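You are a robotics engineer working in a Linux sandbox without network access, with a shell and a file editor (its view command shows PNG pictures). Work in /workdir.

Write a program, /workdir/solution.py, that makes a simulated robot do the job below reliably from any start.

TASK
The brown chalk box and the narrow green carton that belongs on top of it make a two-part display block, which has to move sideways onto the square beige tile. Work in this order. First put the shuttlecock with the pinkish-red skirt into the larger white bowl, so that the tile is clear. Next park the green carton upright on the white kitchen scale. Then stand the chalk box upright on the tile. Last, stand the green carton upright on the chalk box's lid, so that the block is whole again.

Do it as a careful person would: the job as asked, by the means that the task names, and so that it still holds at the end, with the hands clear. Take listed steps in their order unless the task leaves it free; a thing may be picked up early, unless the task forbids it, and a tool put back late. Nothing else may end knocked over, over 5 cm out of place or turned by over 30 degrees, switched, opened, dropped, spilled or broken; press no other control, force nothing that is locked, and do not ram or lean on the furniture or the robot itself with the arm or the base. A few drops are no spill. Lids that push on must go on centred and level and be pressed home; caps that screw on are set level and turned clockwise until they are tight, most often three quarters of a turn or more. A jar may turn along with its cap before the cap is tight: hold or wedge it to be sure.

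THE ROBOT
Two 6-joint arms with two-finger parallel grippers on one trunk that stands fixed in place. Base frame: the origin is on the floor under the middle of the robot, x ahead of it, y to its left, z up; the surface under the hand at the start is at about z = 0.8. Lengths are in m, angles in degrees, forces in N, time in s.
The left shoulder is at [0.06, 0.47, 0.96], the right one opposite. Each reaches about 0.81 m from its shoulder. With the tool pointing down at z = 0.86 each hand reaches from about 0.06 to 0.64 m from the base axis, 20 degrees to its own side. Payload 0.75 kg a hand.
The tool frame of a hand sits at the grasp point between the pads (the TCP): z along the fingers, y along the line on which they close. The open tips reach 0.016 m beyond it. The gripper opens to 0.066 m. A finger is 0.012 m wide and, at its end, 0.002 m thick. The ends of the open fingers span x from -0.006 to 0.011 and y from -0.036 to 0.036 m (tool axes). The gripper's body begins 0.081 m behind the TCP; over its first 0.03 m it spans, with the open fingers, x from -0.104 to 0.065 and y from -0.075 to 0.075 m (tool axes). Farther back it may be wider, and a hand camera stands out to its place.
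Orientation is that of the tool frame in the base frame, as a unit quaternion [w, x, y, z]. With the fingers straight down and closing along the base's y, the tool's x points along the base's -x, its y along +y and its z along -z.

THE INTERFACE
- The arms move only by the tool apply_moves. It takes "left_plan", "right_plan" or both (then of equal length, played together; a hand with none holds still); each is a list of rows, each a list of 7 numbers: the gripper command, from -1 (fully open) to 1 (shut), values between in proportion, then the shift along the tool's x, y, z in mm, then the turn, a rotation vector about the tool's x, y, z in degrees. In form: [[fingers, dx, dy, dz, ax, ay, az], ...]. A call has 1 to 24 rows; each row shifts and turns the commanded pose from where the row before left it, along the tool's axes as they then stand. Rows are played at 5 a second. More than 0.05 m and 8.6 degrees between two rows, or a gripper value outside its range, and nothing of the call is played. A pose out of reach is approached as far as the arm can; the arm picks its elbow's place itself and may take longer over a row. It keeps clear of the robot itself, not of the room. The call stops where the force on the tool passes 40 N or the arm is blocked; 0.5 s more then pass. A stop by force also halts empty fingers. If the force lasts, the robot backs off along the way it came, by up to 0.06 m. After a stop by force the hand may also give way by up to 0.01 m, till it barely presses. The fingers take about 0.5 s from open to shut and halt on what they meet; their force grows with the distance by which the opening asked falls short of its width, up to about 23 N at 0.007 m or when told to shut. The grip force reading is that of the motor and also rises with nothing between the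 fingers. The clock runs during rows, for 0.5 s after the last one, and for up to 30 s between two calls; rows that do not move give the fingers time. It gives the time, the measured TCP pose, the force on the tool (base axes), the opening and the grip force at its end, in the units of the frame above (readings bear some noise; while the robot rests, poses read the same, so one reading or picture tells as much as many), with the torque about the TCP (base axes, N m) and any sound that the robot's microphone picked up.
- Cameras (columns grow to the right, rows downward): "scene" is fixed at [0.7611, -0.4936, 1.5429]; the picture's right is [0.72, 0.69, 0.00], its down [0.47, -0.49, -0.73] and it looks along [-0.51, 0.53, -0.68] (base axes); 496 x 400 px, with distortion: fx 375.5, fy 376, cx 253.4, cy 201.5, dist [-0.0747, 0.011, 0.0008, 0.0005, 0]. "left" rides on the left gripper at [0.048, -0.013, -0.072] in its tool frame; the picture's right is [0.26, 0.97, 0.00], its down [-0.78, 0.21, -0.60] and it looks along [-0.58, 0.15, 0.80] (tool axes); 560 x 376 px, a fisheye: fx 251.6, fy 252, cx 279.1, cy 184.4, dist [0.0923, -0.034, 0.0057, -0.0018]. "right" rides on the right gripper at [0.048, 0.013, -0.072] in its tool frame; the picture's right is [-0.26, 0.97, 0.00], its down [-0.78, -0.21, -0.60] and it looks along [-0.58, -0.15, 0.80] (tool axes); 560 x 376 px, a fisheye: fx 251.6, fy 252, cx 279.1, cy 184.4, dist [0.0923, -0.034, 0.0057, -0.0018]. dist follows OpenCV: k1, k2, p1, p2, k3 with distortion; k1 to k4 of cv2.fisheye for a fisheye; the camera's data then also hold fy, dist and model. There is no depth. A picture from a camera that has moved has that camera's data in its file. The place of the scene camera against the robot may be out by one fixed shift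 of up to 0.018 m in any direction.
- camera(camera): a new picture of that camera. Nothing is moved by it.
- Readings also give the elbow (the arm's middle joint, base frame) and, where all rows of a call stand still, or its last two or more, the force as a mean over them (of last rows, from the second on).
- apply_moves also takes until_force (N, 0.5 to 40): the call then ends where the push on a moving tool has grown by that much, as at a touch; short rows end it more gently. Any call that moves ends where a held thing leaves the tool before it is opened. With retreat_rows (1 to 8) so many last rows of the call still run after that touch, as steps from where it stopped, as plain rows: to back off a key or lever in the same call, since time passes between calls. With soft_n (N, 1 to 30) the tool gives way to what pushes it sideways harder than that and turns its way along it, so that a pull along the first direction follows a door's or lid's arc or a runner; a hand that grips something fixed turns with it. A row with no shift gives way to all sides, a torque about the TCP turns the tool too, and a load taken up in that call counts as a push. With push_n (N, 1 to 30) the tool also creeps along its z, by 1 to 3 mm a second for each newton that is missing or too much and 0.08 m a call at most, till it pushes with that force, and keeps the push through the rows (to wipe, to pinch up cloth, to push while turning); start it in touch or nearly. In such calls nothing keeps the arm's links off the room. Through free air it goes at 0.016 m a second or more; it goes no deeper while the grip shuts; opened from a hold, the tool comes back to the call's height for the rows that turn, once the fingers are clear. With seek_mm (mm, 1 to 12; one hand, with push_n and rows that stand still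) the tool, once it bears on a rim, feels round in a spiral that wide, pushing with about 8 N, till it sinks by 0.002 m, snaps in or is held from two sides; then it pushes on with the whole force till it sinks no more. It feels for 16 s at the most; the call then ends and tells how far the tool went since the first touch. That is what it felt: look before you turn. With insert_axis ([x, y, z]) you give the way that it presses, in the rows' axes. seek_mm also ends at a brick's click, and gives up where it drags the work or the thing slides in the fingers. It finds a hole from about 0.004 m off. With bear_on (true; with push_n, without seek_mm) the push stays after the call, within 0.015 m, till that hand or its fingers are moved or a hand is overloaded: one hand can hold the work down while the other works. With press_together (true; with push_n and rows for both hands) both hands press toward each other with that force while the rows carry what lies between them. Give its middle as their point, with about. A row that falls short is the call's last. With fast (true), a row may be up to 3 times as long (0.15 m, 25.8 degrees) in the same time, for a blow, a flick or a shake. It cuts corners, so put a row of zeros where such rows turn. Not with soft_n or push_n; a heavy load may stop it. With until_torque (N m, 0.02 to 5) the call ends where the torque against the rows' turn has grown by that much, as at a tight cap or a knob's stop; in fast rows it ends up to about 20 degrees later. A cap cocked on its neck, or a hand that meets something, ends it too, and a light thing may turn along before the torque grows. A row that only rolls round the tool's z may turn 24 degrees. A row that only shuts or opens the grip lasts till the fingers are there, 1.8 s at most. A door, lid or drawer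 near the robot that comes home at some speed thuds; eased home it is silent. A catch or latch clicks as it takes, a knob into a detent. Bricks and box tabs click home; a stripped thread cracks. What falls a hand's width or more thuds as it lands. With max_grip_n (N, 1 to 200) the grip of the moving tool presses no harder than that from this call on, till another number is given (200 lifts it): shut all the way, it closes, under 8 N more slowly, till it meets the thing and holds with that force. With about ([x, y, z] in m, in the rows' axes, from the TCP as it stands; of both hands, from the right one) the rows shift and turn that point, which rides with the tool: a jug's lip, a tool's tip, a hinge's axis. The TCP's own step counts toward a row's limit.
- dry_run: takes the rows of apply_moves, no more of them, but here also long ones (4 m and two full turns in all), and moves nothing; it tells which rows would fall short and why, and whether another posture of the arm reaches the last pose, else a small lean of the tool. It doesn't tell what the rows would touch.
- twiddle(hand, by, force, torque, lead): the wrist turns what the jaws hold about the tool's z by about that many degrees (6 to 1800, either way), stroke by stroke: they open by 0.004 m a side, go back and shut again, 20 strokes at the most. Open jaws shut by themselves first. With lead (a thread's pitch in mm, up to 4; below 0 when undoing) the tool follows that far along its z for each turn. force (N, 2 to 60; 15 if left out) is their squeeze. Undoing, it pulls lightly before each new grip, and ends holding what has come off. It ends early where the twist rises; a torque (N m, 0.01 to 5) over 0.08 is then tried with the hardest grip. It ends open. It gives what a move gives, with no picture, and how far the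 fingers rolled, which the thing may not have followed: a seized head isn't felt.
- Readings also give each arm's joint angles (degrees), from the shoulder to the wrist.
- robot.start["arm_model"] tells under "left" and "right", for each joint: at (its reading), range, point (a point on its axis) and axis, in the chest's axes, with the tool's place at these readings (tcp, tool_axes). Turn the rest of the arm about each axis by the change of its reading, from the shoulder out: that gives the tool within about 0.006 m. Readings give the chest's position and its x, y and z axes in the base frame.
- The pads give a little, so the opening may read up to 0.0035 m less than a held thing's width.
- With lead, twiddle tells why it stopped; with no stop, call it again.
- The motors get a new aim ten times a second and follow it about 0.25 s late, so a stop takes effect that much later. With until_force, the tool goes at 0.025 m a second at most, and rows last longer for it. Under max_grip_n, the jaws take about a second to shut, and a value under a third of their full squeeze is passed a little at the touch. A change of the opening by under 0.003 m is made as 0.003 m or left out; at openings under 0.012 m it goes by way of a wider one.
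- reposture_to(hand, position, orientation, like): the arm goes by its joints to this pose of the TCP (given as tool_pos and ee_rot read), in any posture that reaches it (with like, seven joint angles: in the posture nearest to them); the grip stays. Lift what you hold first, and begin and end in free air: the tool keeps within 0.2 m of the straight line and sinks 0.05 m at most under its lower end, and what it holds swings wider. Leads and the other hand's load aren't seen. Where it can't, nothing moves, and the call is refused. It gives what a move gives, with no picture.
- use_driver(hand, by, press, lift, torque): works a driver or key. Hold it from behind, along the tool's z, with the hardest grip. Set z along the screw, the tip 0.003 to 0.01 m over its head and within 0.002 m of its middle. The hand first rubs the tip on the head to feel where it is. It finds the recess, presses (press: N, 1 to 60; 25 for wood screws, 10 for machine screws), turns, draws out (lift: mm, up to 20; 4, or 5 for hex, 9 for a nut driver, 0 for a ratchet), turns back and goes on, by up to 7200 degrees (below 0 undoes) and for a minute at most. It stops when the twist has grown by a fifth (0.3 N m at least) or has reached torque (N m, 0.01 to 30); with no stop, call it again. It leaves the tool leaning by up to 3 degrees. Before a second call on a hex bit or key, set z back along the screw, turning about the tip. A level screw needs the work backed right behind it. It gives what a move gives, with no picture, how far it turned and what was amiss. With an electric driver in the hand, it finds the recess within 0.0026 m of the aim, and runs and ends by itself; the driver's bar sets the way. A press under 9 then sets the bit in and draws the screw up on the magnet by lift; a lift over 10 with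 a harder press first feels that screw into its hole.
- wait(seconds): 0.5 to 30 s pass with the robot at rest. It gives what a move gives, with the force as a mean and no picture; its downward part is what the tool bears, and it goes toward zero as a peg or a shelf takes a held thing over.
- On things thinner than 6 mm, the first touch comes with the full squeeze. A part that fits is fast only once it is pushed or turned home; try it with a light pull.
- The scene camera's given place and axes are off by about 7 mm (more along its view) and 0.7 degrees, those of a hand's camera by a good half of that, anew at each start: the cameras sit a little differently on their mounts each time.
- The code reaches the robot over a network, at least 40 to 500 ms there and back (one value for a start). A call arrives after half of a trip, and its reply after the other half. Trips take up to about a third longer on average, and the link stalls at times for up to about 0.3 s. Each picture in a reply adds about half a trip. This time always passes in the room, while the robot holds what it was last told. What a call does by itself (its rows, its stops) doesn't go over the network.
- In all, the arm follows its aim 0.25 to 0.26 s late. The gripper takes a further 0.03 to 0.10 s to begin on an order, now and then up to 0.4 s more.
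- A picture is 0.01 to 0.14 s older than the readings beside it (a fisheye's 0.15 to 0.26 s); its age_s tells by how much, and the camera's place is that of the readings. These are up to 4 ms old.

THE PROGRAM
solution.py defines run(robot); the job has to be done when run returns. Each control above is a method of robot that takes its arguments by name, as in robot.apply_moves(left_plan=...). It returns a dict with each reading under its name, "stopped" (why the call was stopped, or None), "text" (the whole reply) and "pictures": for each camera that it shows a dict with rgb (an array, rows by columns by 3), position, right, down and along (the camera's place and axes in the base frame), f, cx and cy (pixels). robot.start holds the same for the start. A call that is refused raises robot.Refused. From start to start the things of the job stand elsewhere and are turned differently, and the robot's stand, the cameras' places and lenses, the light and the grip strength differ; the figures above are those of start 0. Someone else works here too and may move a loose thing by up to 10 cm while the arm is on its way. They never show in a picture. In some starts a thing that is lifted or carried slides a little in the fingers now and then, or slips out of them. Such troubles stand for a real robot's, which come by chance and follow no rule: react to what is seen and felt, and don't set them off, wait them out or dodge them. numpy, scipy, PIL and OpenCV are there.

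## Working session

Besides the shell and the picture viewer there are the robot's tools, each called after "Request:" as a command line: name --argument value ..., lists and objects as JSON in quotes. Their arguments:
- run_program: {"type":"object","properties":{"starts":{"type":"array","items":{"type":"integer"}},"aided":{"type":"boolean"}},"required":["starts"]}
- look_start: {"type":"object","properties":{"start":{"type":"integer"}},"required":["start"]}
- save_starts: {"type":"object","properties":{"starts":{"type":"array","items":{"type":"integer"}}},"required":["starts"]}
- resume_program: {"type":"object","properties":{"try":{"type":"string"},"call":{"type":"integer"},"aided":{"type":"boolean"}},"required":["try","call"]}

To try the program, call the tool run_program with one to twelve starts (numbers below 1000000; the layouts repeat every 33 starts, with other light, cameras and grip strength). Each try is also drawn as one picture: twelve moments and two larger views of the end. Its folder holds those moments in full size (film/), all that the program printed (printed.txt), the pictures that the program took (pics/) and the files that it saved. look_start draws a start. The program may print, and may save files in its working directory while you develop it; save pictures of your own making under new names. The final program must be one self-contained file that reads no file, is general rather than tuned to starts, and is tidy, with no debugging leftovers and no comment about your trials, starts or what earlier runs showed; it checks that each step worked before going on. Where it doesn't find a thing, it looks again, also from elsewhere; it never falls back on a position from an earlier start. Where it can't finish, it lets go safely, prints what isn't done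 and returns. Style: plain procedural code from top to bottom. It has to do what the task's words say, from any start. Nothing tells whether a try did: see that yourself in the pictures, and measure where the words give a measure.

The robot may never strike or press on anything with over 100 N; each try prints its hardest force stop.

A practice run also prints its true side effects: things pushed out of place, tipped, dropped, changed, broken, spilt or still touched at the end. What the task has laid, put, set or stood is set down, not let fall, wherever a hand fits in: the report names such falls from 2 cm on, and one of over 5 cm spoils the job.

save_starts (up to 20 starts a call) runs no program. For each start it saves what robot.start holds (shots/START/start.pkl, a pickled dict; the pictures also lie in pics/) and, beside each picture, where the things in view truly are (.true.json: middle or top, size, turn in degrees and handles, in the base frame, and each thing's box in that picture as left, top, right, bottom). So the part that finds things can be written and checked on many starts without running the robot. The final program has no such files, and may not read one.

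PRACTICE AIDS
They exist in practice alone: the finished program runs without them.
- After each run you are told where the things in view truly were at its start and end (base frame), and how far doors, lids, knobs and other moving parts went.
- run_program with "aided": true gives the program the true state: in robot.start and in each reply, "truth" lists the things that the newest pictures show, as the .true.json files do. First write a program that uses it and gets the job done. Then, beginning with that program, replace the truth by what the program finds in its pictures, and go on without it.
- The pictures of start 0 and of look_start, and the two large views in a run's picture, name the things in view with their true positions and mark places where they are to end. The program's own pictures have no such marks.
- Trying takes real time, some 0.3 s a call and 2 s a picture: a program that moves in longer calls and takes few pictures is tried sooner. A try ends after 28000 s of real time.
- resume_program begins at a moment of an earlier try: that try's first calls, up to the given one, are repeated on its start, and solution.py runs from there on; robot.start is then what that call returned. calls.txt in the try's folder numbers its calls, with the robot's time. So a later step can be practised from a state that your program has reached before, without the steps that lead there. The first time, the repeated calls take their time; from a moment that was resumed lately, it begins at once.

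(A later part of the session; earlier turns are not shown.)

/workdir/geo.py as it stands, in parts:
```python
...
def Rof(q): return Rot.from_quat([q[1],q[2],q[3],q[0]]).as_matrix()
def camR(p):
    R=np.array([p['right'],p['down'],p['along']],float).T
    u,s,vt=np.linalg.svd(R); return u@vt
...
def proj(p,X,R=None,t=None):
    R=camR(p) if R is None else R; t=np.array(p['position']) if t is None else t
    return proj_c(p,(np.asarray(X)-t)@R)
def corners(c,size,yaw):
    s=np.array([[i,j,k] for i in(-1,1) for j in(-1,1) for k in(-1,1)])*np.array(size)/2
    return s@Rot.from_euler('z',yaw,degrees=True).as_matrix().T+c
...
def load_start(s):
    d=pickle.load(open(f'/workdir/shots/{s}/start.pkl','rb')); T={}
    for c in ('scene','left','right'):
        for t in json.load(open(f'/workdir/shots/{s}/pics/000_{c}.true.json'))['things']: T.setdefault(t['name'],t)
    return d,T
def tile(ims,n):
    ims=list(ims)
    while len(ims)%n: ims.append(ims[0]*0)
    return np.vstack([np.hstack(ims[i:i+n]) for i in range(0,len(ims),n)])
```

```bash
cd /workdir; cat > e5.py <<'E'
from geo import *
np.set_printoptions(precision=2,suppress=True,linewidth=220)
def feat(rgb):
    g=np.log(cv2.GaussianBlur(rgb.astype(np.float32),(0,0),.8)+15); return g[...,0]-g[...,1],g[...,2]-g[...,1]
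def inside(p,o,sh):
    uv=proj(p,corners(o['centre'],np.array(o['size'])*sh,o['yaw'])); m=np.zeros(p['rgb'].shape[:2],np.uint8)
    cv2.fillConvexPoly(m,cv2.convexHull(np.int32(uv)),1); return m>0
ims=[]
for s in range(20):
    d,T=load_start(s)
    for cam in('left','right'):
        p=d['pictures'][cam]; u,v=feat(p['rgb']); mx=p['rgb'].max(2)
        tb=(mx>120)&(mx<250)&(u>.04)&(u<.35)&(v>-.3)&(v<0)
        out='%2d %5s table %.2f %.2f clip %.2f'%(s,cam,np.median(u[tb]),np.median(v[tb]),(mx>=252).mean())
        for n in('chalk box','gel carton','kitchen scale','mixing bowl','swatch tile'):
            m=inside(p,T[n],.45)&(mx>100)
            if n=='chalk box': m&=~inside(p,T['gel carton'],1.2)
            out+=' | %s %5.2f %5.2f'%(n[:5],np.median(u[m])-np.median(u[tb]),np.median(v[m])-np.median(v[tb])) if m.sum()>50 else ' | '+' '*17
        print(out)
L=pickle.load(open('runs/003_start0/log.pkl','rb'))
for e in L:
    if e['cam']=='left':
        p=e['pic']; u,v=feat(p['rgb']); mx=p['rgb'].max(2); tb=(mx>120)&(mx<250)&(u>.04)&(u<.35)&(v>-.3)&(v<0)
        print(e['tag'],'%.2f %.2f'%(np.median(u[tb]),np.median(v[tb])),end='; ')
        if e['tag'] in('survey','ca2','bo2','cb2'):
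            ims+=[p['rgb'][...,::-1],cv2.applyColorMap(np.uint8(np.clip(128+u*300,0,255)),cv2.COLORMAP_TURBO),cv2.applyColorMap(np.uint8(np.clip(200+v*300,0,255)),cv2.COLORMAP_TURBO)]
cv2.imwrite('v/a.png',tile(ims,3))
E
python3 e5.py
```

```text
 0  left table 0.14 -0.13 clip 0.00 | chalk  0.09 -0.24 | gel c -0.16 -0.02 | kitch -0.13  0.12 | mixin -0.13  0.11 | swatc  0.13 -0.04
 0 right table 0.14 -0.10 clip 0.27 | chalk  0.02 -0.20 | gel c -0.14  0.09 | kitch -0.14  0.10 | mixin -0.15  0.11 | swatc -0.02 -0.03
 1  left table 0.16 -0.12 clip 0.11 | chalk  0.03 -0.19 | gel c -0.15 -0.00 | kitch -0.14  0.13 | mixin -0.14  0.12 | swatc  0.09 -0.04
 1 right table 0.13 -0.12 clip 0.31 | chalk  0.10 -0.21 | gel c -0.17 -0.13 | kitch -0.13  0.12 | mixin -0.13  0.12 | swatc  0.07 -0.03
 2  left table 0.14 -0.13 clip 0.00 | chalk  0.07 -0.24 | gel c -0.17 -0.13 | kitch -0.15  0.12 | mixin -0.14  0.11 | swatc  0.10 -0.04
 2 right table 0.12 -0.11 clip 0.04 |                   |                   |                   | mixin -0.12  0.11 | swatc  0.45  0.09
 3  left table 0.13 -0.13 clip 0.03 | chalk  0.05 -0.14 | gel c -0.14 -0.11 | kitch -0.16  0.12 | mixin  0.01  0.00 | swatc -0.18 -0.03
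 3 right table 0.14 -0.13 clip 0.01 | chalk  0.10 -0.26 | gel c -0.19 -0.13 | kitch -0.16  0.12 | mixin -0.15  0.12 | swatc  0.08 -0.04
 4  left table 0.18 -0.18 clip 0.14 | chalk  0.06 -0.22 |                   | kitch -0.16  0.12 | mixin -0.07  0.08 | swatc  0.04 -0.05
 4 right table 0.22 -0.15 clip 0.03 | chalk  0.10 -0.20 | gel c -0.17 -0.14 | kitch -0.15  0.12 | mixin -0.15  0.11 | swatc  0.11 -0.04
 5  left table 0.19 -0.21 clip 0.00 | chalk  0.07 -0.18 |                   | kitch -0.16  0.13 | mixin -0.04  0.05 | swatc  0.08 -0.05
 5 right table 0.19 -0.20 clip 0.03 |                   |                   |                   | mixin -0.14  0.13 | swatc  0.02 -0.01
 6  left table 0.22 -0.23 clip 0.02 | chalk  0.08 -0.22 |                   | kitch -0.16  0.13 | mixin -0.04  0.06 | swatc  0.07 -0.04
 6 right table 0.19 -0.20 clip 0.14 | chalk  0.05 -0.17 |                   | kitch -0.16  0.13 | mixin -0.14  0.10 | swatc  0.10 -0.04
 7  left table 0.21 -0.16 clip 0.00 | chalk  0.06 -0.23 | gel c -0.20 -0.04 | kitch -0.15  0.12 | mixin -0.14  0.11 | swatc  0.10 -0.04
 7 right table 0.19 -0.16 clip 0.07 | chalk  0.10 -0.22 |                   | kitch -0.15  0.13 | mixin -0.15  0.12 | swatc  0.07 -0.04
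 8  left table 0.12 -0.07 clip 0.00 | chalk  0.07 -0.22 | gel c -0.18 -0.13 | kitch -0.16  0.13 | mixin -0.02  0.02 | swatc  0.08 -0.04
 8 right table 0.19 -0.16 clip 0.00 | chalk  0.09 -0.23 |                   | kitch -0.16  0.12 | mixin -0.15  0.12 | swatc  0.09 -0.04
 9  left table 0.18 -0.19 clip 0.07 | chalk  0.07 -0.20 | gel c -0.19 -0.08 | kitch -0.16  0.13 | mixin -0.15  0.11 | swatc  0.05 -0.04
 9 right table 0.17 -0.19 clip 0.10 | chalk  0.08 -0.21 | gel c -0.19 -0.09 | kitch -0.16  0.13 | mixin -0.15  0.13 | swatc  0.08 -0.04
10  left table 0.18 -0.18 clip 0.00 | chalk  0.07 -0.22 | gel c -0.19 -0.03 | kitch -0.16  0.13 | mixin -0.07  0.09 | swatc  0.06 -0.04
10 right table 0.18 -0.19 clip 0.09 | chalk  0.07 -0.22 |                   | kitch -0.15  0.12 | mixin -0.15  0.13 | swatc  0.10 -0.04
11  left table 0.12 -0.11 clip 0.00 | chalk  0.04 -0.20 | gel c -0.19 -0.14 | kitch -0.16  0.12 | mixin -0.15  0.12 | swatc  0.10 -0.04
11 right table 0.15 -0.13 clip 0.01 |                   | gel c -0.17 -0.39 | kitch -0.16  0.12 | mixin -0.15  0.11 | swatc  0.08 -0.04
12  left table 0.16 -0.15 clip 0.12 | chalk -0.15 -0.13 | gel c -0.11 -0.20 | kitch -0.16  0.12 | mixin -0.16  0.14 | swatc  0.05 -0.05
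12 right table 0.17 -0.17 clip 0.13 |                   | gel c -0.09 -0.20 | kitch -0.16  0.12 | mixin -0.16  0.13 | swatc  0.08 -0.03
13  left table 0.16 -0.15 clip 0.01 | chalk  0.06 -0.17 | gel c -0.16  0.03 | kitch -0.14  0.11 | mixin -0.12  0.10 | swatc  0.05 -0.04
13 right table 0.09 -0.08 clip 0.00 | chalk  0.04 -0.17 | gel c -0.15  0.07 | kitch -0.14  0.12 | mixin -0.14  0.12 | swatc  0.09 -0.04
14  left table 0.17 -0.13 clip 0.29 | chalk  0.05 -0.23 | gel c -0.20 -0.06 | kitch -0.17  0.13 | mixin -0.16  0.12 | swatc  0.07 -0.04
14 right table 0.16 -0.14 clip 0.20 |                   |                   |                   | mixin -0.15  0.12 | swatc  0.08 -0.04
15  left table 0.16 -0.15 clip 0.01 | chalk  0.04 -0.21 | gel c -0.17 -0.02 | kitch -0.15  0.13 | mixin -0.15  0.11 | swatc  0.11 -0.01
15 right table 0.15 -0.14 clip 0.17 | chalk  0.08 -0.21 | gel c -0.08 -0.01 | kitch -0.16  0.12 | mixin -0.15  0.11 | swatc  0.02 -0.04
16  left table 0.18 -0.17 clip 0.35 | chalk  0.06 -0.27 | gel c -0.18 -0.02 | kitch -0.17  0.13 | mixin -0.15  0.11 | swatc -0.02 -0.04
16 right table 0.20 -0.18 clip 0.17 | chalk  0.14 -0.22 | gel c -0.18 -0.14 | kitch -0.16  0.13 | mixin -0.16  0.11 | swatc  0.18  0.14
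17  left table 0.15 -0.13 clip 0.00 | chalk  0.07 -0.24 | gel c -0.17 -0.11 | kitch -0.15  0.13 | mixin -0.14  0.11 | swatc  0.08 -0.05
17 right table 0.15 -0.12 clip 0.01 | chalk  0.10 -0.22 | gel c -0.16 -0.12 | kitch -0.15  0.12 | mixin -0.15  0.12 | swatc  0.08 -0.04
18  left table 0.23 -0.20 clip 0.33 | chalk  0.08 -0.20 | gel c -0.21 -0.10 | kitch -0.18  0.12 |                   | swatc -0.06 -0.04
18 right table 0.20 -0.18 clip 0.01 | chalk  0.07 -0.23 | gel c -0.17 -0.11 | kitch -0.14  0.12 | mixin -0.13  0.11 | swatc  0.10 -0.04
19  left table 0.17 -0.16 clip 0.08 | chalk  0.05 -0.23 | gel c -0.21 -0.11 | kitch -0.16  0.12 | mixin -0.15  0.11 | swatc  0.07 -0.04
19 right table 0.14 -0.14 clip 0.01 | chalk  0.10 -0.23 |                   | kitch -0.16  0.12 | mixin -0.15  0.11 | swatc  0.10 -0.04
survey 0.13 -0.12; ca1 0.14 -0.13; ca2 0.15 -0.14; ca3 0.16 -0.14; ca4 0.15 -0.14; ca5 0.15 -0.14; ca6 0.15 -0.14; sc1 0.12 -0.13; sc2 0.15 -0.14; sc3 0.16 -0.14; sc4 0.16 -0.14; sc5 0.13 -0.13; sc6 0.12 -0.13; bo1 0.13 -0.13; bo2 0.13 -0.13; bo3 0.13 -0.13; bo4 0.13 -0.13; bo5 0.13 -0.13; bo6 0.13 -0.13; ti1 0.12 -0.13; ti2 0.12 -0.13; ti3 0.13 -0.13; ti4 0.12 -0.13; ti5 0.11 -0.13; ti6 0.12 -0.13; cb1 0.13 -0.13; cb2 0.14 -0.13; cb3 0.15 -0.14; cb4 0.16 -0.14; cb5 0.16 -0.14; cb6 0.16 -0.14; li1 0.16 -0.14; li2 0.12 -0.13; li3 0.12 -0.13; li4 0.12 -0.13; li5 0.12 -0.13; li6 0.14 -0.13; 
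```

View /workdir/v/a.png

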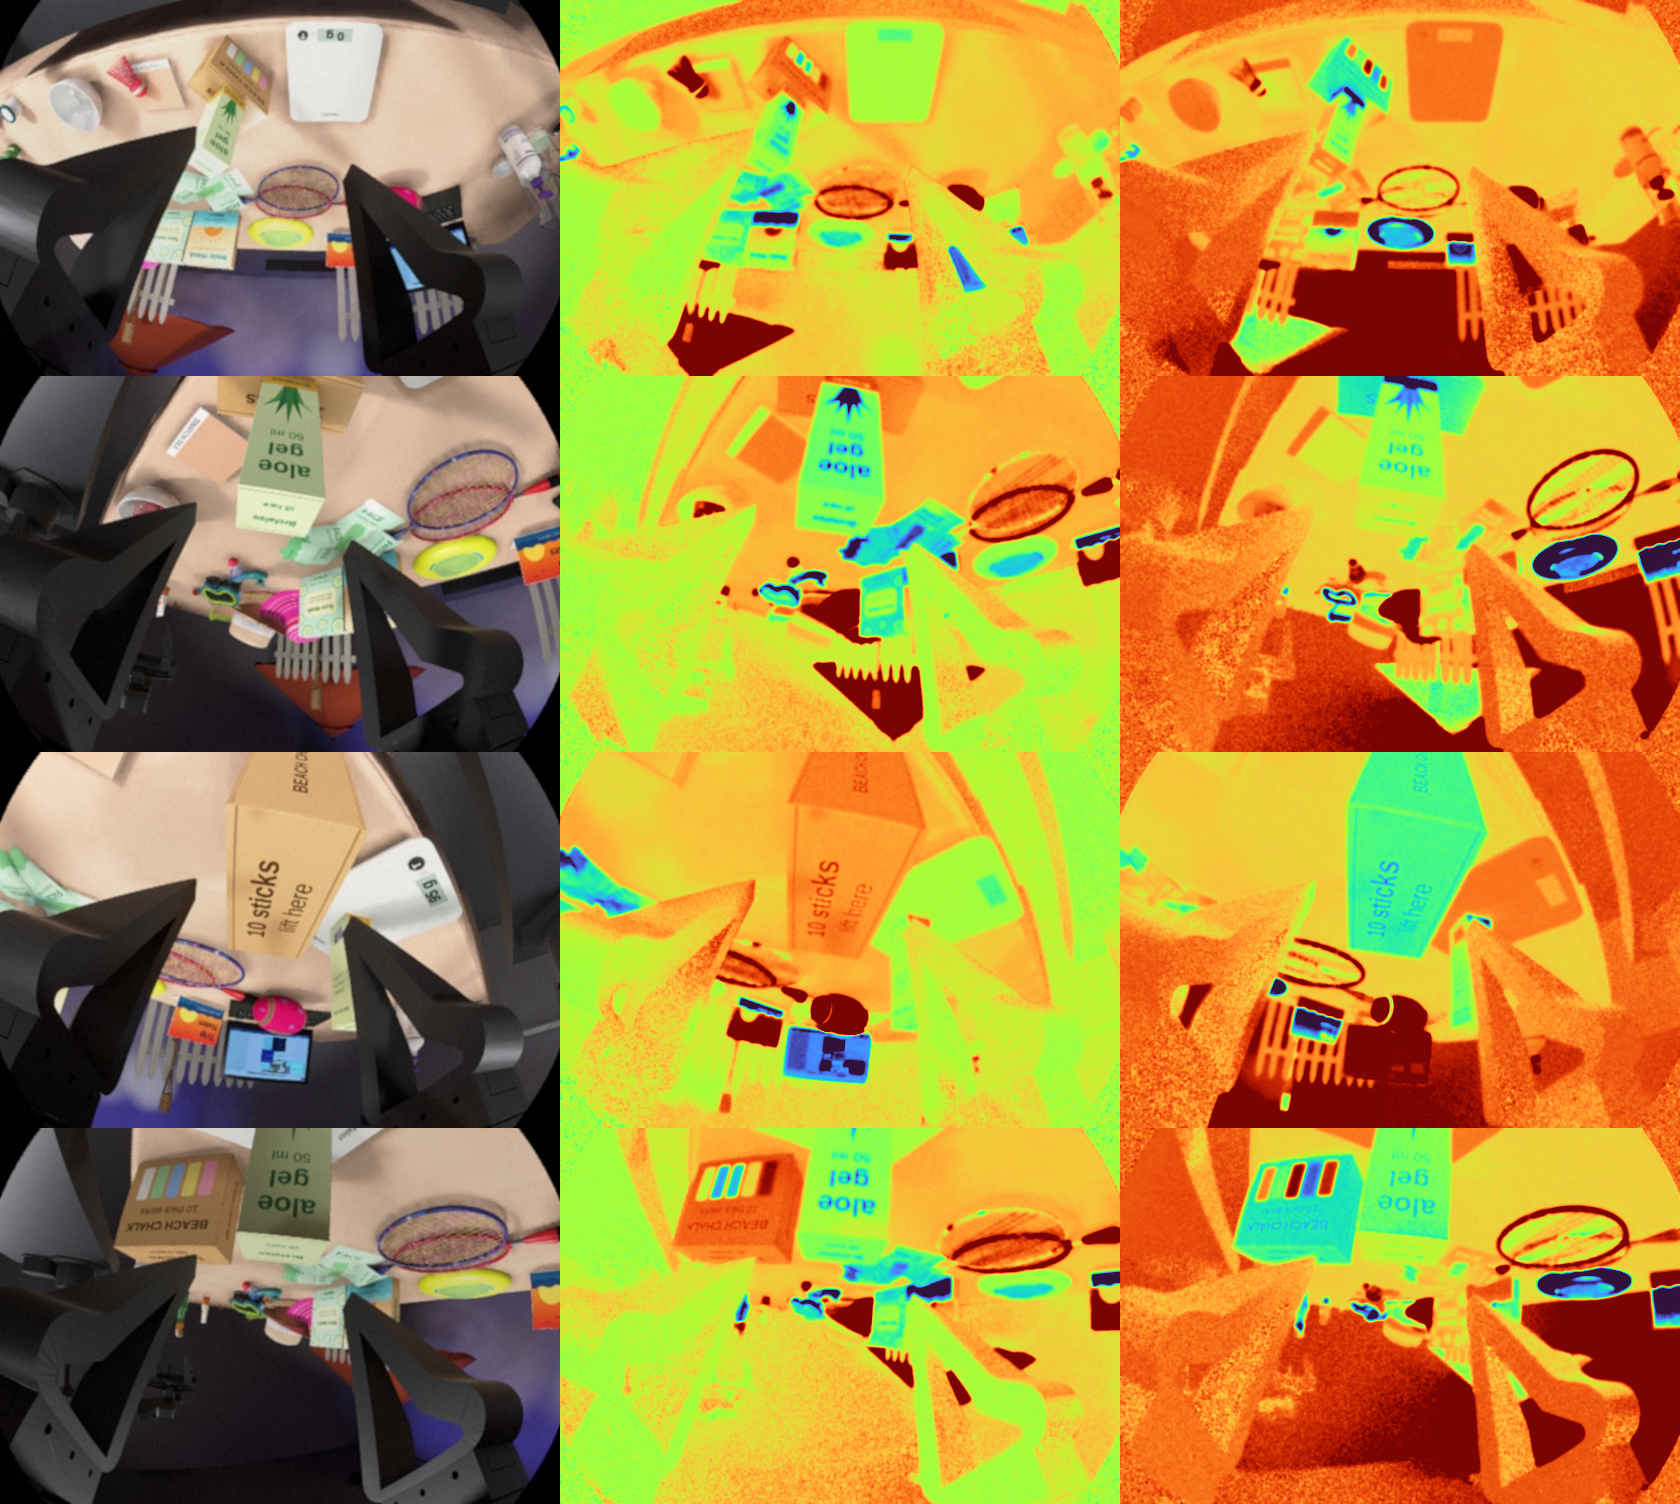

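```bash
cd /workdir; cat > vision.py <<'E'
import cv2
import numpy as np
from scipy.spatial.transform import Rotation

UP = np.array([0.0, 0.0, 1.0])
TABLE_Z = 0.8
OPENING = 0.066
CAMERA_ON_HAND = {"left": [0.048, -0.013, -0.0725], "right": [0.048, 0.013, -0.0725]}
# Outline of one open finger in tool axes: outer edge, tip, inner edge.
FINGER = np.array([[13.0, 45.9, -8.0], [8.0, 35.4, 16.8], [8.0, 33.0, 16.8],
                   [-1.7, 33.0, 16.8], [-15.0, 36.7, -20.0]]) / 1000

# Log(red / green) and log(blue / green) of each material, less those of the table.
COLOURS = {"table": (0.0, 0.0), "tile": (0.08, -0.04), "brown": (0.08, -0.23), "green": (-0.19, -0.13),
           "white": (-0.15, 0.12), "mint": (-0.28, 0.07), "red": (0.7, 0.25)}


def turn(vector):
    return Rotation.from_rotvec(vector).as_matrix()


def unit(v):
    return v / (np.linalg.norm(v, axis=-1, keepdims=True) + 1e-12)


def rectangle(length, width, radius=0.0):
    angles = np.radians([0, 30, 60, 90] if radius else [45])
    points = []
    for k, (sx, sy) in enumerate([(1, 1), (-1, 1), (-1, -1), (1, -1)]):
        for a in angles + k * np.pi / 2:
            points.append([sx * (length / 2 - radius) + radius * np.cos(a),
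                           sy * (width / 2 - radius) + radius * np.sin(a), 0.0])
    return np.array(points)


def solid(outline, height, foot=1.0):
    """Samples of the edges and faces of a convex solid; its origin is the middle of its base."""
    low, high = outline * foot, outline + height * UP
    sides = unit(np.cross(np.roll(high, -1, 0) - high, high - low))
    edges, faces = [], []
    for i, side in enumerate(sides):
        j = (i + 1) % len(sides)
        lines = [(high[i], high[j], UP)]
        if foot == 1.0:
            lines.append((low[i], low[j], -UP))
        if len(sides) == 4:
            lines.append((low[j], high[j], sides[j]))
        for a, b, other in lines:
            count = max(1, round(np.linalg.norm(b - a) / 0.004))
            edges += [(a + (b - a) * (k + 0.5) / count, unit(b - a), side, other) for k in range(count)]
        for a, b, c, d, normal in [(low[i], low[j], high[i], high[j], side),
                                   (height * UP, height * UP, high[i], high[j], UP)]:
            m, n = (int(np.ceil(np.linalg.norm(e) / 0.016)) for e in (d - c, (c + d - a - b) / 2))
            for s in (np.arange(m) + 0.5) / m:
                for t in (np.arange(n) + 0.5) / n:
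                    p, q = a + (b - a) * s, c + (d - c) * s
                    area = np.linalg.norm(np.cross((b - a) * (1 - t) + (d - c) * t, q - p)) / (m * n)
                    faces.append((p + (q - p) * t, normal * area))
    return {"edges": np.array(edges), "faces": np.array(faces), "height": height}


CIRCLE = np.array([[np.cos(a), np.sin(a), 0.0] for a in np.arange(32) * np.pi / 16])
SHAPES = {
    "box": dict(solid(rectangle(0.130, 0.060), 0.118), own=["brown"], hiders=["green"], period=180, creases=True),
    "carton": dict(solid(rectangle(0.046, 0.040), 0.137), own=["green"], hiders=[], period=180, creases=True),
    "tile": dict(solid(rectangle(0.120, 0.120), 0.012), own=["tile", "white"], hiders=["red", "brown", "green"], period=90, creases=True),
    "scale": dict(solid(rectangle(0.220, 0.170, 0.018), 0.018), own=["white"], hiders=["brown", "green"], period=180, creases=False),
    "bowl": dict(solid(0.075 * CIRCLE, 0.068, 0.55), own=["white"], hiders=["red"], period=1, creases=False),
}


def pixels(picture, points):
    """Fisheye projection of points given in the camera's axes."""
    x, y, z = np.moveaxis(points, -1, 0)
    radius = np.hypot(x, y) + 1e-9
    angle = np.arctan2(radius, z)
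    k1, k2, k3, k4 = (float(k) for k in picture["dist"])
    a2 = angle * angle
    scale = angle * (1 + a2 * (k1 + a2 * (k2 + a2 * (k3 + a2 * k4)))) / radius
    scale = np.where(angle < 1.3, scale, 10 / radius)
    return np.stack([picture["f"] * x * scale + picture["cx"], picture["fy"] * y * scale + picture["cy"]], -1)


def sample(image, at):
    """Image values at sub-pixel places, zero outside."""
    at = np.asarray(at, np.float32)
    values = cv2.remap(image, at.reshape(len(at), -1, 2), None, cv2.INTER_LINEAR)
    return values.reshape(at.shape[:-1] + image.shape[2:])


def chroma(logs):
    return np.dstack([logs[..., 0] - logs[..., 1], logs[..., 2] - logs[..., 1]])


def table_colour(picture):
    smooth = cv2.GaussianBlur(picture["rgb"].astype(np.float32), (0, 0), 1.0)
    tint = chroma(np.log(smooth + 15))
    beige = ((smooth[..., 0] > 120) & (smooth[..., 0] < 248) & (np.abs(tint[..., 0] - 0.2) < 0.16)
             & (np.abs(tint[..., 1] + 0.16) < 0.16))
    return np.median(tint[beige], 0)


def materials(rgb, table):
    """Per-pixel share of each material, allowing for channels that are over-exposed."""
    logs = np.log(cv2.GaussianBlur(rgb.astype(np.float32), (0, 0), 0.8) + 15)
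    tint, full = chroma(logs), np.float32(np.log(268))
    weights = {}
    for name, colour in COLOURS.items():
        u, v = np.float32(table + colour)
        green = logs[..., 2] - v
        expected = chroma(np.minimum(np.dstack([green + u, green, logs[..., 2]]), full))
        spread = 0.16 if name == "red" else 0.045
        weights[name] = (1 + (((tint - expected) / spread) ** 2).sum(2) / 4) ** -3
    light = logs.max(2)
    weights["white"] = weights["white"] * np.clip((light - np.log(105)) / 0.3, 0, 1)
    lit = np.clip((light - np.log(50)) / 0.3, 0, 1)
    total = sum(weights.values()) + 0.004
    return {name: w * lit / total for name, w in weights.items()}


def finger_mask(picture, axes, place, gap):
    """One where neither the hand's own fingers nor the lens rim are in the way."""
    rows, columns = np.indices(picture["rgb"].shape[:2])
    free = (np.hypot(columns - picture["cx"], rows - picture["cy"]) < 280).astype(np.uint8)
    root = [FINGER[1] + 3.0 * (FINGER[0] - FINGER[1]), [-0.02, 0.09, -0.05], FINGER[3] + 2.3 * (FINGER[4] - FINGER[3])]
    ring = np.vstack([FINGER[3:0:-1], root]) - [0, (OPENING - gap) / 2, 0]
    ring = np.concatenate([np.linspace(a, b, 12) for a, b in zip(ring, np.roll(ring, -1, 0))])
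    for side in (1, -1):
        cv2.fillPoly(free, [np.int32(pixels(picture, (ring * [1, side, 1] - place) @ axes))], 0)
    return cv2.erode(free, np.ones((5, 5), np.uint8), borderValue=0).astype(np.float32)


def make_view(picture, tcp, tool, gap, mount, table):
    """A hand picture with all that the fits need. mount: the camera's axes and place on the hand."""
    axes, place = mount
    smooth = cv2.GaussianBlur(picture["rgb"].astype(np.float32), (0, 0), 0.6)
    roots = np.sqrt(smooth + 10)
    contrast = np.dstack([roots.mean(2), 3 * (roots[..., 0] - roots[..., 1]), 3 * (roots[..., 2] - roots[..., 1])])
    return {"picture": picture, "tcp": tcp, "axes": tool @ axes, "offset": tool @ place, "contrast": contrast,
            "share": materials(picture["rgb"], table), "free": finger_mask(picture, axes, place, gap)}


def camera_pose(view, lean):
    return lean @ view["axes"], view["tcp"] + lean @ view["offset"]


def evidence(view, name):
    """Per pixel: towards 1 on the thing's colours, -1 on others, 0 where something may hide it."""
    shape = SHAPES[name]
    own = sum(view["share"][c] for c in shape["own"])
    return (2 * own - 1 + sum(view["share"][c] for c in shape["hiders"])) * view["free"]


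def find_mount(picture, axes, place):
    """The camera's true place on the hand, from the outline of the open fingers."""
    bright = cv2.GaussianBlur(picture["rgb"].max(2).astype(np.float32), (0, 0), 0.7)
    points, ahead, outward = [], [], []
    for side in (1, -1):
        corners = FINGER * [1, side, 1]
        for i, steps in [(0, np.linspace(0.1, 0.85, 12)), (2, np.linspace(0.25, 0.75, 6)), (3, np.linspace(0.05, 0.7, 12))]:
            points += [corners[i] + s * (corners[i + 1] - corners[i]) for s in steps]
            ahead += [0.001 * side * unit(corners[i + 1] - corners[i])] * len(steps)
    points, ahead = np.array(points), np.array(ahead)
    at = pixels(picture, (points - place) @ axes)
    normals = unit(pixels(picture, (points + ahead - place) @ axes) - at)[:, ::-1] * [-1, 1]

    def steps_at(places, width):
        at = pixels(picture, (points - places[:, None]) @ axes)
        return np.sqrt(np.clip(sample(bright, at + width * normals) - sample(bright, at - width * normals), 0, None))

    grid = np.stack(np.meshgrid(*[np.arange(-6, 7)] * 3), -1).reshape(-1, 3)
    for spacing, width in [(0.002, 4.0), (0.0005, 1.5), (0.00012, 0.7)]:
        places = place + spacing * grid
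        steps = steps_at(places, width)
        place = places[steps.sum(1).argmax()]
    return place, float((steps_at(place[None], 2.0) > 5).mean())


def coverage(view, lean, name, seen, places, rotation):
    """For each place: the evidence summed over the thing's outline there, and the area in view."""
    axes, eye = camera_pose(view, lean)
    faces = SHAPES[name]["faces"] @ rotation.T
    faces = faces[((eye - places.mean(0) - faces[:, 0]) * unit(faces[:, 1])).sum(1) > -np.ptp(places, axis=0).max() * 0.75]
    rays = np.float32((places - eye) @ axes)[:, None] + np.float32(faces[:, 0] @ axes)
    areas = np.maximum(-(rays * np.float32(faces[:, 1] @ axes)).sum(2), 0) / np.linalg.norm(rays, axis=2) ** 3
    at = pixels(view["picture"], rays)
    return (areas * sample(seen, at)).sum(1), (areas * sample(view["free"], at)).sum(1)


def match_edges(view, lean, name, pose, seen, reach):
    """Seek the picture's edges within reach pixels of the thing's visible edges."""
    axes, eye = camera_pose(view, lean)
    points, along, first, second = np.moveaxis(SHAPES[name]["edges"] @ pose["R"].T, 1, 0)
    points = points + pose["p"]
    facing = np.array([(unit(eye - points) * n).sum(1) for n in (first, second)])
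    outline = (facing.max(0) > 0) & (facing.min(0) < 0.04)
    keep = outline | ((facing.min(0) > 0.15) & SHAPES[name]["creases"])
    at = pixels(view["picture"], (points - eye) @ axes)
    keep &= sample(view["free"], at[None])[0] > 0.99
    if keep.sum() < 5:
        return None
    points, along, at, outline, away = points[keep], along[keep], at[keep], outline[keep], (first + second)[keep]
    slopes = np.stack([pixels(view["picture"], (points + 1e-5 * e - eye) @ axes) - at for e in np.eye(3)], 2) / 1e-5
    tangents = unit(np.einsum("nij,nj->ni", slopes, along))
    normals = tangents[:, ::-1] * [1, -1]
    normals *= np.sign(np.einsum("ni,nij,nj->n", normals, slopes, away))[:, None]
    offsets = np.arange(-reach - 3, reach + 3.1, 0.5)
    lines = at[:, None] + normals[:, None] * offsets[:, None]
    profile = np.mean([sample(view["contrast"], lines + s * tangents[:, None]) for s in (-2, 0, 2)], 0)
    inside, free = sample(seen, lines), sample(view["free"], lines)
    step = np.linalg.norm(profile[:, 8:-4] - profile[:, 4:-8], axis=2) * (np.minimum(free[:, :-12], free[:, 12:]) > 0.99)
    gate = np.where(outline[:, None], np.clip((inside[:, :-12] - inside[:, 12:]) / 2, 0.1, 1), 0.5)
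    strength = np.sqrt(step) * gate
    offsets = offsets[6:-6]
    peak = np.zeros(step.shape, bool)
    peak[:, 1:-1] = (step[:, 1:-1] >= step[:, :-2]) & (step[:, 1:-1] > step[:, 2:]) & (step[:, 1:-1] > 0.15)
    best = np.argmax(strength * peak * np.exp(-0.5 * (offsets / reach) ** 2), 1).clip(1, len(offsets) - 2)
    rows = np.arange(len(best))
    before, top, after = (step[rows, best + k] for k in (-1, 0, 1))
    miss = offsets[best] + 0.25 * (before - after) / np.minimum(before - 2 * top + after, -1e-6) * peak[rows, best]
    trust = np.minimum(strength[rows, best] / 0.6, 1) * peak[rows, best]
    return points, np.einsum("ni,nij->nj", normals, slopes), miss, trust


def refine(view, lean, lean_slack, poses):
    """Fit things and the hand's lean to the picture's edges. Each pose keeps near its base height z and upright."""
    poses = {name: dict(pose) for name, pose in poses.items()}
    seen = {name: evidence(view, name) for name in poses}
    lean_before, size = lean, 3 + 6 * len(poses)
    for reach in (12, 12, 8, 8, 5, 5, 3, 3, 2):
        normal, pull = np.zeros((size, size)), np.zeros(size)
        stiffness = np.full(size, np.radians(lean_slack) ** -2)
        drift = np.zeros(size)
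        drift[:3] = Rotation.from_matrix(lean @ lean_before.T).as_rotvec()
        for i, (name, pose) in enumerate(poses.items()):
            part = slice(3 + 6 * i, 9 + 6 * i)
            tilt = np.radians(pose.get("tilt_slack", 0.1))
            stiffness[part] = np.array([0.03, 0.03, 0.005, tilt, tilt, 0.3]) ** -2
            drift[part] = [0, 0, pose["p"][2] - pose["z"], *np.cross(UP, pose["R"][:, 2])[:2], 0]
            pose["edges"] = 0.0
            found = match_edges(view, lean, name, pose, seen[name], reach)
            if found is None:
                continue
            points, slopes, miss, trust = found
            rates = np.zeros((len(points), size))
            rates[:, :3] = -np.cross(points - view["tcp"], slopes)
            rates[:, part] = np.hstack([slopes, np.cross(points - pose["p"], slopes)])
            weights = trust / (1 + (2.5 * miss / reach) ** 2) / max(1.5, reach / 2) ** 2
            normal += rates.T @ (rates * weights[:, None])
            pull += rates.T @ (weights * miss)
            pose["edges"] = float(np.mean(trust * (np.abs(miss) < 1.3)))
        change = np.linalg.solve(normal + np.diag(stiffness), pull - stiffness * drift)
        lean = turn(change[:3]) @ lean
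        for pose, step in zip(poses.values(), change[3:].reshape(-1, 6)):
            pose["p"], pose["R"] = pose["p"] + step[:3], turn(step[3:]) @ pose["R"]
    for name, pose in poses.items():
        score, area = coverage(view, lean, name, seen[name], pose["p"][None], pose["R"])
        pose["area"], pose["fill"] = float(area[0]), float(score[0] / (area[0] + 1e-6))
    return poses, lean


def search(view, lean, lean_slack, name, around, radius, tilt_slack=0.1):
    """The best fit of an upright thing with its base within radius of a place."""
    steps = np.arange(-radius, radius + 1e-6, 0.01)
    places = around + np.array([[x, y, 0] for x in steps for y in steps])
    seen = cv2.GaussianBlur(evidence(view, name), (0, 0), 2.0)
    rotations = [turn(UP * np.radians(yaw)) for yaw in range(0, SHAPES[name]["period"], 15)]
    scores = np.array([coverage(view, lean, name, seen, places, r)[0] for r in rotations])
    fits = []
    for k in np.argsort(-scores.max(1))[:5]:
        guess = {"p": places[scores[k].argmax()], "R": rotations[k], "z": around[2], "tilt_slack": tilt_slack}
        poses, fitted = refine(view, lean, lean_slack, {name: guess})
        fits.append((poses[name], fitted))
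    return max(fits, key=lambda fit: (fit[0]["edges"] + 0.5 * fit[0]["fill"]) * fit[0]["area"] ** 0.3)
E
cat > dbg.py <<'E'
from geo import *
import vision as V, time
np.set_printoptions(precision=1,suppress=True,linewidth=220)
NM={'box':'chalk box','carton':'gel carton','tile':'swatch tile','scale':'kitchen scale','bowl':'mixing bowl'}
def base(T,n):
    o=T[NM[n]]; return np.array([o['centre'][0],o['centre'][1],o['foot_top_z'][0]]), o['yaw']+(90 if n=='scale' else 0)
def yaw(R): return np.degrees(np.arctan2(R[1,0],R[0,0]))
def wrap(a,p): return (a+p/2)%p-p/2
def mount_of(p,read,cam):
    ax=Rof(read[cam+'_ee_rot']).T@camR(p)
    pl,q=V.find_mount(p,ax,np.array(V.CAMERA_ON_HAND[cam])); return (ax,pl),q
def view_of(p,read,cam,mount,table):
    return V.make_view(p,np.array(read[cam+'_tool_pos']),Rof(read[cam+'_ee_rot']),read[cam+'_finger_gap'],mount,table)
def canvas(v,k=1.0):
    im=v['picture']['rgb'][...,::-1].copy(); im[v['free']<.5]//=2; im[v['free']<.5,0]+=40
    return cv2.resize(im,None,fx=k,fy=k,interpolation=cv2.INTER_CUBIC)
def draw(im,v,lean,n,pose,k=1.0,col=(255,0,0)):
    ax,eye=V.camera_pose(v,lean); P,al,a,b=np.moveaxis(V.SHAPES[n]['edges']@pose['R'].T,1,0); P=P+pose['p']
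    vis=(((eye-P)*a).sum(1)>0)|(((eye-P)*b).sum(1)>0)
    for u in V.pixels(v['picture'],(P[vis]-eye)@ax):
        x,y=np.round((u+.5)*k-.5).astype(int)
        if 0<=x<im.shape[1] and 0<=y<im.shape[0]: im[y,x]=col
def rv(R): return Rot.from_matrix(R).as_rotvec(degrees=True)
E
cat > e6.py <<'E'
from dbg import *
import sys
ims=[]
for s in range(int(sys.argv[1]),int(sys.argv[2])):
    d,T=load_start(s)
    for cam in('left','right'):
        p=d['pictures'][cam]; t0=time.time(); m,q=mount_of(p,d,cam); t1=time.time()
        v=view_of(p,d,cam,m,V.table_colour(p)); t2=time.time()
        print(s,cam,'mount',(m[1]-V.CAMERA_ON_HAND[cam])*1e3,'%.2f'%q,'t %.2f %.2f'%(t1-t0,t2-t1))
        im=canvas(v,1.6)
        for n in (('box','scale','tile') if cam=='left' else ('bowl','tile','box')):
            b,y=base(T,n); t0=time.time()
            pose,lean=V.search(v,np.eye(3),2.5,n,b+[.03,-.02,0],.06 if n=='tile' else .12)
            print('    %6s err'%n,(pose['p']-b)*1e3,'yaw %.1f'%wrap(yaw(pose['R'])-y,V.SHAPES[n]['period']),'lean',rv(lean),'edges %.2f fill %.2f area %.3f t %.2f'%(pose['edges'],pose['fill'],pose['area'],time.time()-t0))
            draw(im,v,lean,n,pose,1.6)
        ims.append(im[:340])
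cv2.imwrite('v/a.png',tile(ims,2))
E
python3 e6.py 0 5
```

```text
0 left mount [ 6.4  1.4 -0.8] 1.00 t 0.04 0.08
       box err [-1.7 26.  -5.7] yaw 2.5 lean [ 4.8 -0.6 -0. ] edges 0.69 fill 0.43 area 0.100 t 0.22
     scale err [-11.4  17.4  -0.4] yaw 3.2 lean [ 1.1 -1.6 -0. ] edges 0.97 fill 0.59 area 0.196 t 0.30
      tile err [-32.6  13.8   0.1] yaw 21.1 lean [ 0.9  0.2 -0. ] edges 0.22 fill 0.01 area 0.060 t 0.07
0 right mount [-1.1  4.2  1.9] 1.00 t 0.03 0.08
      bowl err [-2.1 -9.2  0.9] yaw -0.2 lean [ 0.2  0.4 -0. ] edges 0.78 fill 0.20 area 0.073 t 0.03
      tile err [  1.1 -13.3  -6.1] yaw -0.9 lean [0.2 0.4 0. ] edges 0.55 fill 0.11 area 0.078 t 0.07
       box err [ 4.3 -4.  -3.2] yaw 0.6 lean [ 1.4  0.2 -0. ] edges 0.58 fill 0.29 area 0.079 t 0.19
1 left mount [ 6.1 -2.9 -5.9] 1.00 t 0.02 0.06
       box err [-2.9  0.8  2.7] yaw 0.9 lean [-1.5 -3.  -0. ] edges 0.64 fill 0.26 area 0.076 t 0.14
     scale err [-0.7 23.1  1.5] yaw -0.6 lean [ 1.8 -2.9 -0. ] edges 0.97 fill -0.05 area 0.137 t 0.28
      tile err [-10.8   0.1  -5.3] yaw 0.6 lean [-0.9 -1.4  0. ] edges 0.54 fill 0.20 area 0.067 t 0.08
1 right mount [ 1.2  1.5 -8.2] 1.00 t 0.02 0.06
      bowl err [150. -20.   0.] yaw 0.0 lean [0. 0. 0.] edges 0.00 fill 0.00 area 0.000 t 0.02
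      tile err [-0.2 11.7 -2.6] yaw -5.0 lean [-0.4 -1.7  0. ] edges 0.52 fill 0.20 area 0.084 t 0.08
       box err [14.1 -3.  -0.8] yaw -4.4 lean [-2.4 -1.6 -0. ] edges 0.92 fill 0.65 area 0.024 t 0.15
2 left mount [-4.2  6.2  1.9] 1.00 t 0.02 0.06
       box err [-0.  -1.1  1.1] yaw 0.1 lean [-0.5  1.3  0. ] edges 0.74 fill 0.49 area 0.058 t 0.18
     scale err [-54.2   7.9  -0.9] yaw 0.6 lean [0.9 0.9 0. ] edges 0.55 fill 0.44 area 0.162 t 0.28
      tile err [-9.5 20.2  5. ] yaw 1.7 lean [1.8 3.3 0. ] edges 0.51 fill 0.32 area 0.053 t 0.08
2 right mount [1.3 2.6 0.4] 0.98 t 0.02 0.06
      bowl err [ 9.6 -4.  -0.6] yaw -0.4 lean [-0.9 -0.9 -0. ] edges 0.74 fill 0.08 area 0.061 t 0.02
      tile err [ 52.1 -45.6  -1.1] yaw -21.6 lean [4.4 0.1 0.2] edges 0.24 fill 0.44 area 0.028 t 0.07
       box err [-90. -60.   0.] yaw 20.0 lean [0. 0. 0.] edges 0.00 fill 0.00 area 0.000 t 0.10
3 left mount [-9.   1.2  4.6] 1.00 t 0.02 0.06
       box err [-10.2  28.6   1.9] yaw -0.2 lean [11.1 -2.2  0. ] edges 0.77 fill 0.30 area 0.066 t 0.18
     scale err [-2.3 -1.  -3.3] yaw -1.0 lean [ 3. -2. -0.] edges 0.92 fill 0.15 area 0.207 t 0.26
      tile err [-18.    4.1   0.7] yaw -9.2 lean [2.6 0.6 0. ] edges 0.40 fill 0.18 area 0.045 t 0.07
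3 right mount [-3.  -0.8  4.9] 1.00 t 0.02 0.05
      bowl err [-9.3 -4.  -5.9] yaw 0.5 lean [4.1 1.3 0. ] edges 0.96 fill 0.85 area 0.075 t 0.02
      tile err [ 12.2 -17.3  -5.1] yaw -2.6 lean [ 1.8 -0.9 -0. ] edges 0.73 fill 0.54 area 0.088 t 0.07
       box err [ 16.4 -10.6  -3.9] yaw -2.4 lean [ 2.7 -0.1  0. ] edges 0.72 fill 0.50 area 0.094 t 0.16
4 left mount [-4.6 -1.7 -2.5] 1.00 t 0.02 0.06
       box err [-14.4  -6.2  -7.1] yaw 3.4 lean [3.  1.4 0. ] edges 0.65 fill 0.49 area 0.079 t 0.18
     scale err [-14.5   9.7   0.4] yaw 0.9 lean [ 4.9  0.1 -0. ] edges 0.87 fill -0.01 area 0.173 t 0.25
      tile err [ -7.7 -12.   -2. ] yaw 1.7 lean [1.7 0.7 0. ] edges 0.55 fill 0.41 area 0.066 t 0.08
4 right mount [ 1.4  3.3 -1.9] 1.00 t 0.03 0.08
      bowl err [14.4 16.8 -3.9] yaw 0.5 lean [1.3 2.1 0. ] edges 0.90 fill 0.87 area 0.069 t 0.04
      tile err [-17.7  11.1   2.1] yaw 7.7 lean [0.5 4.1 0. ] edges 0.61 fill 0.56 area 0.085 t 0.11
       box err [-18.5  16.1  -3.3] yaw 5.7 lean [0.9 1.3 0. ] edges 0.63 fill 0.58 area 0.089 t 0.27
```

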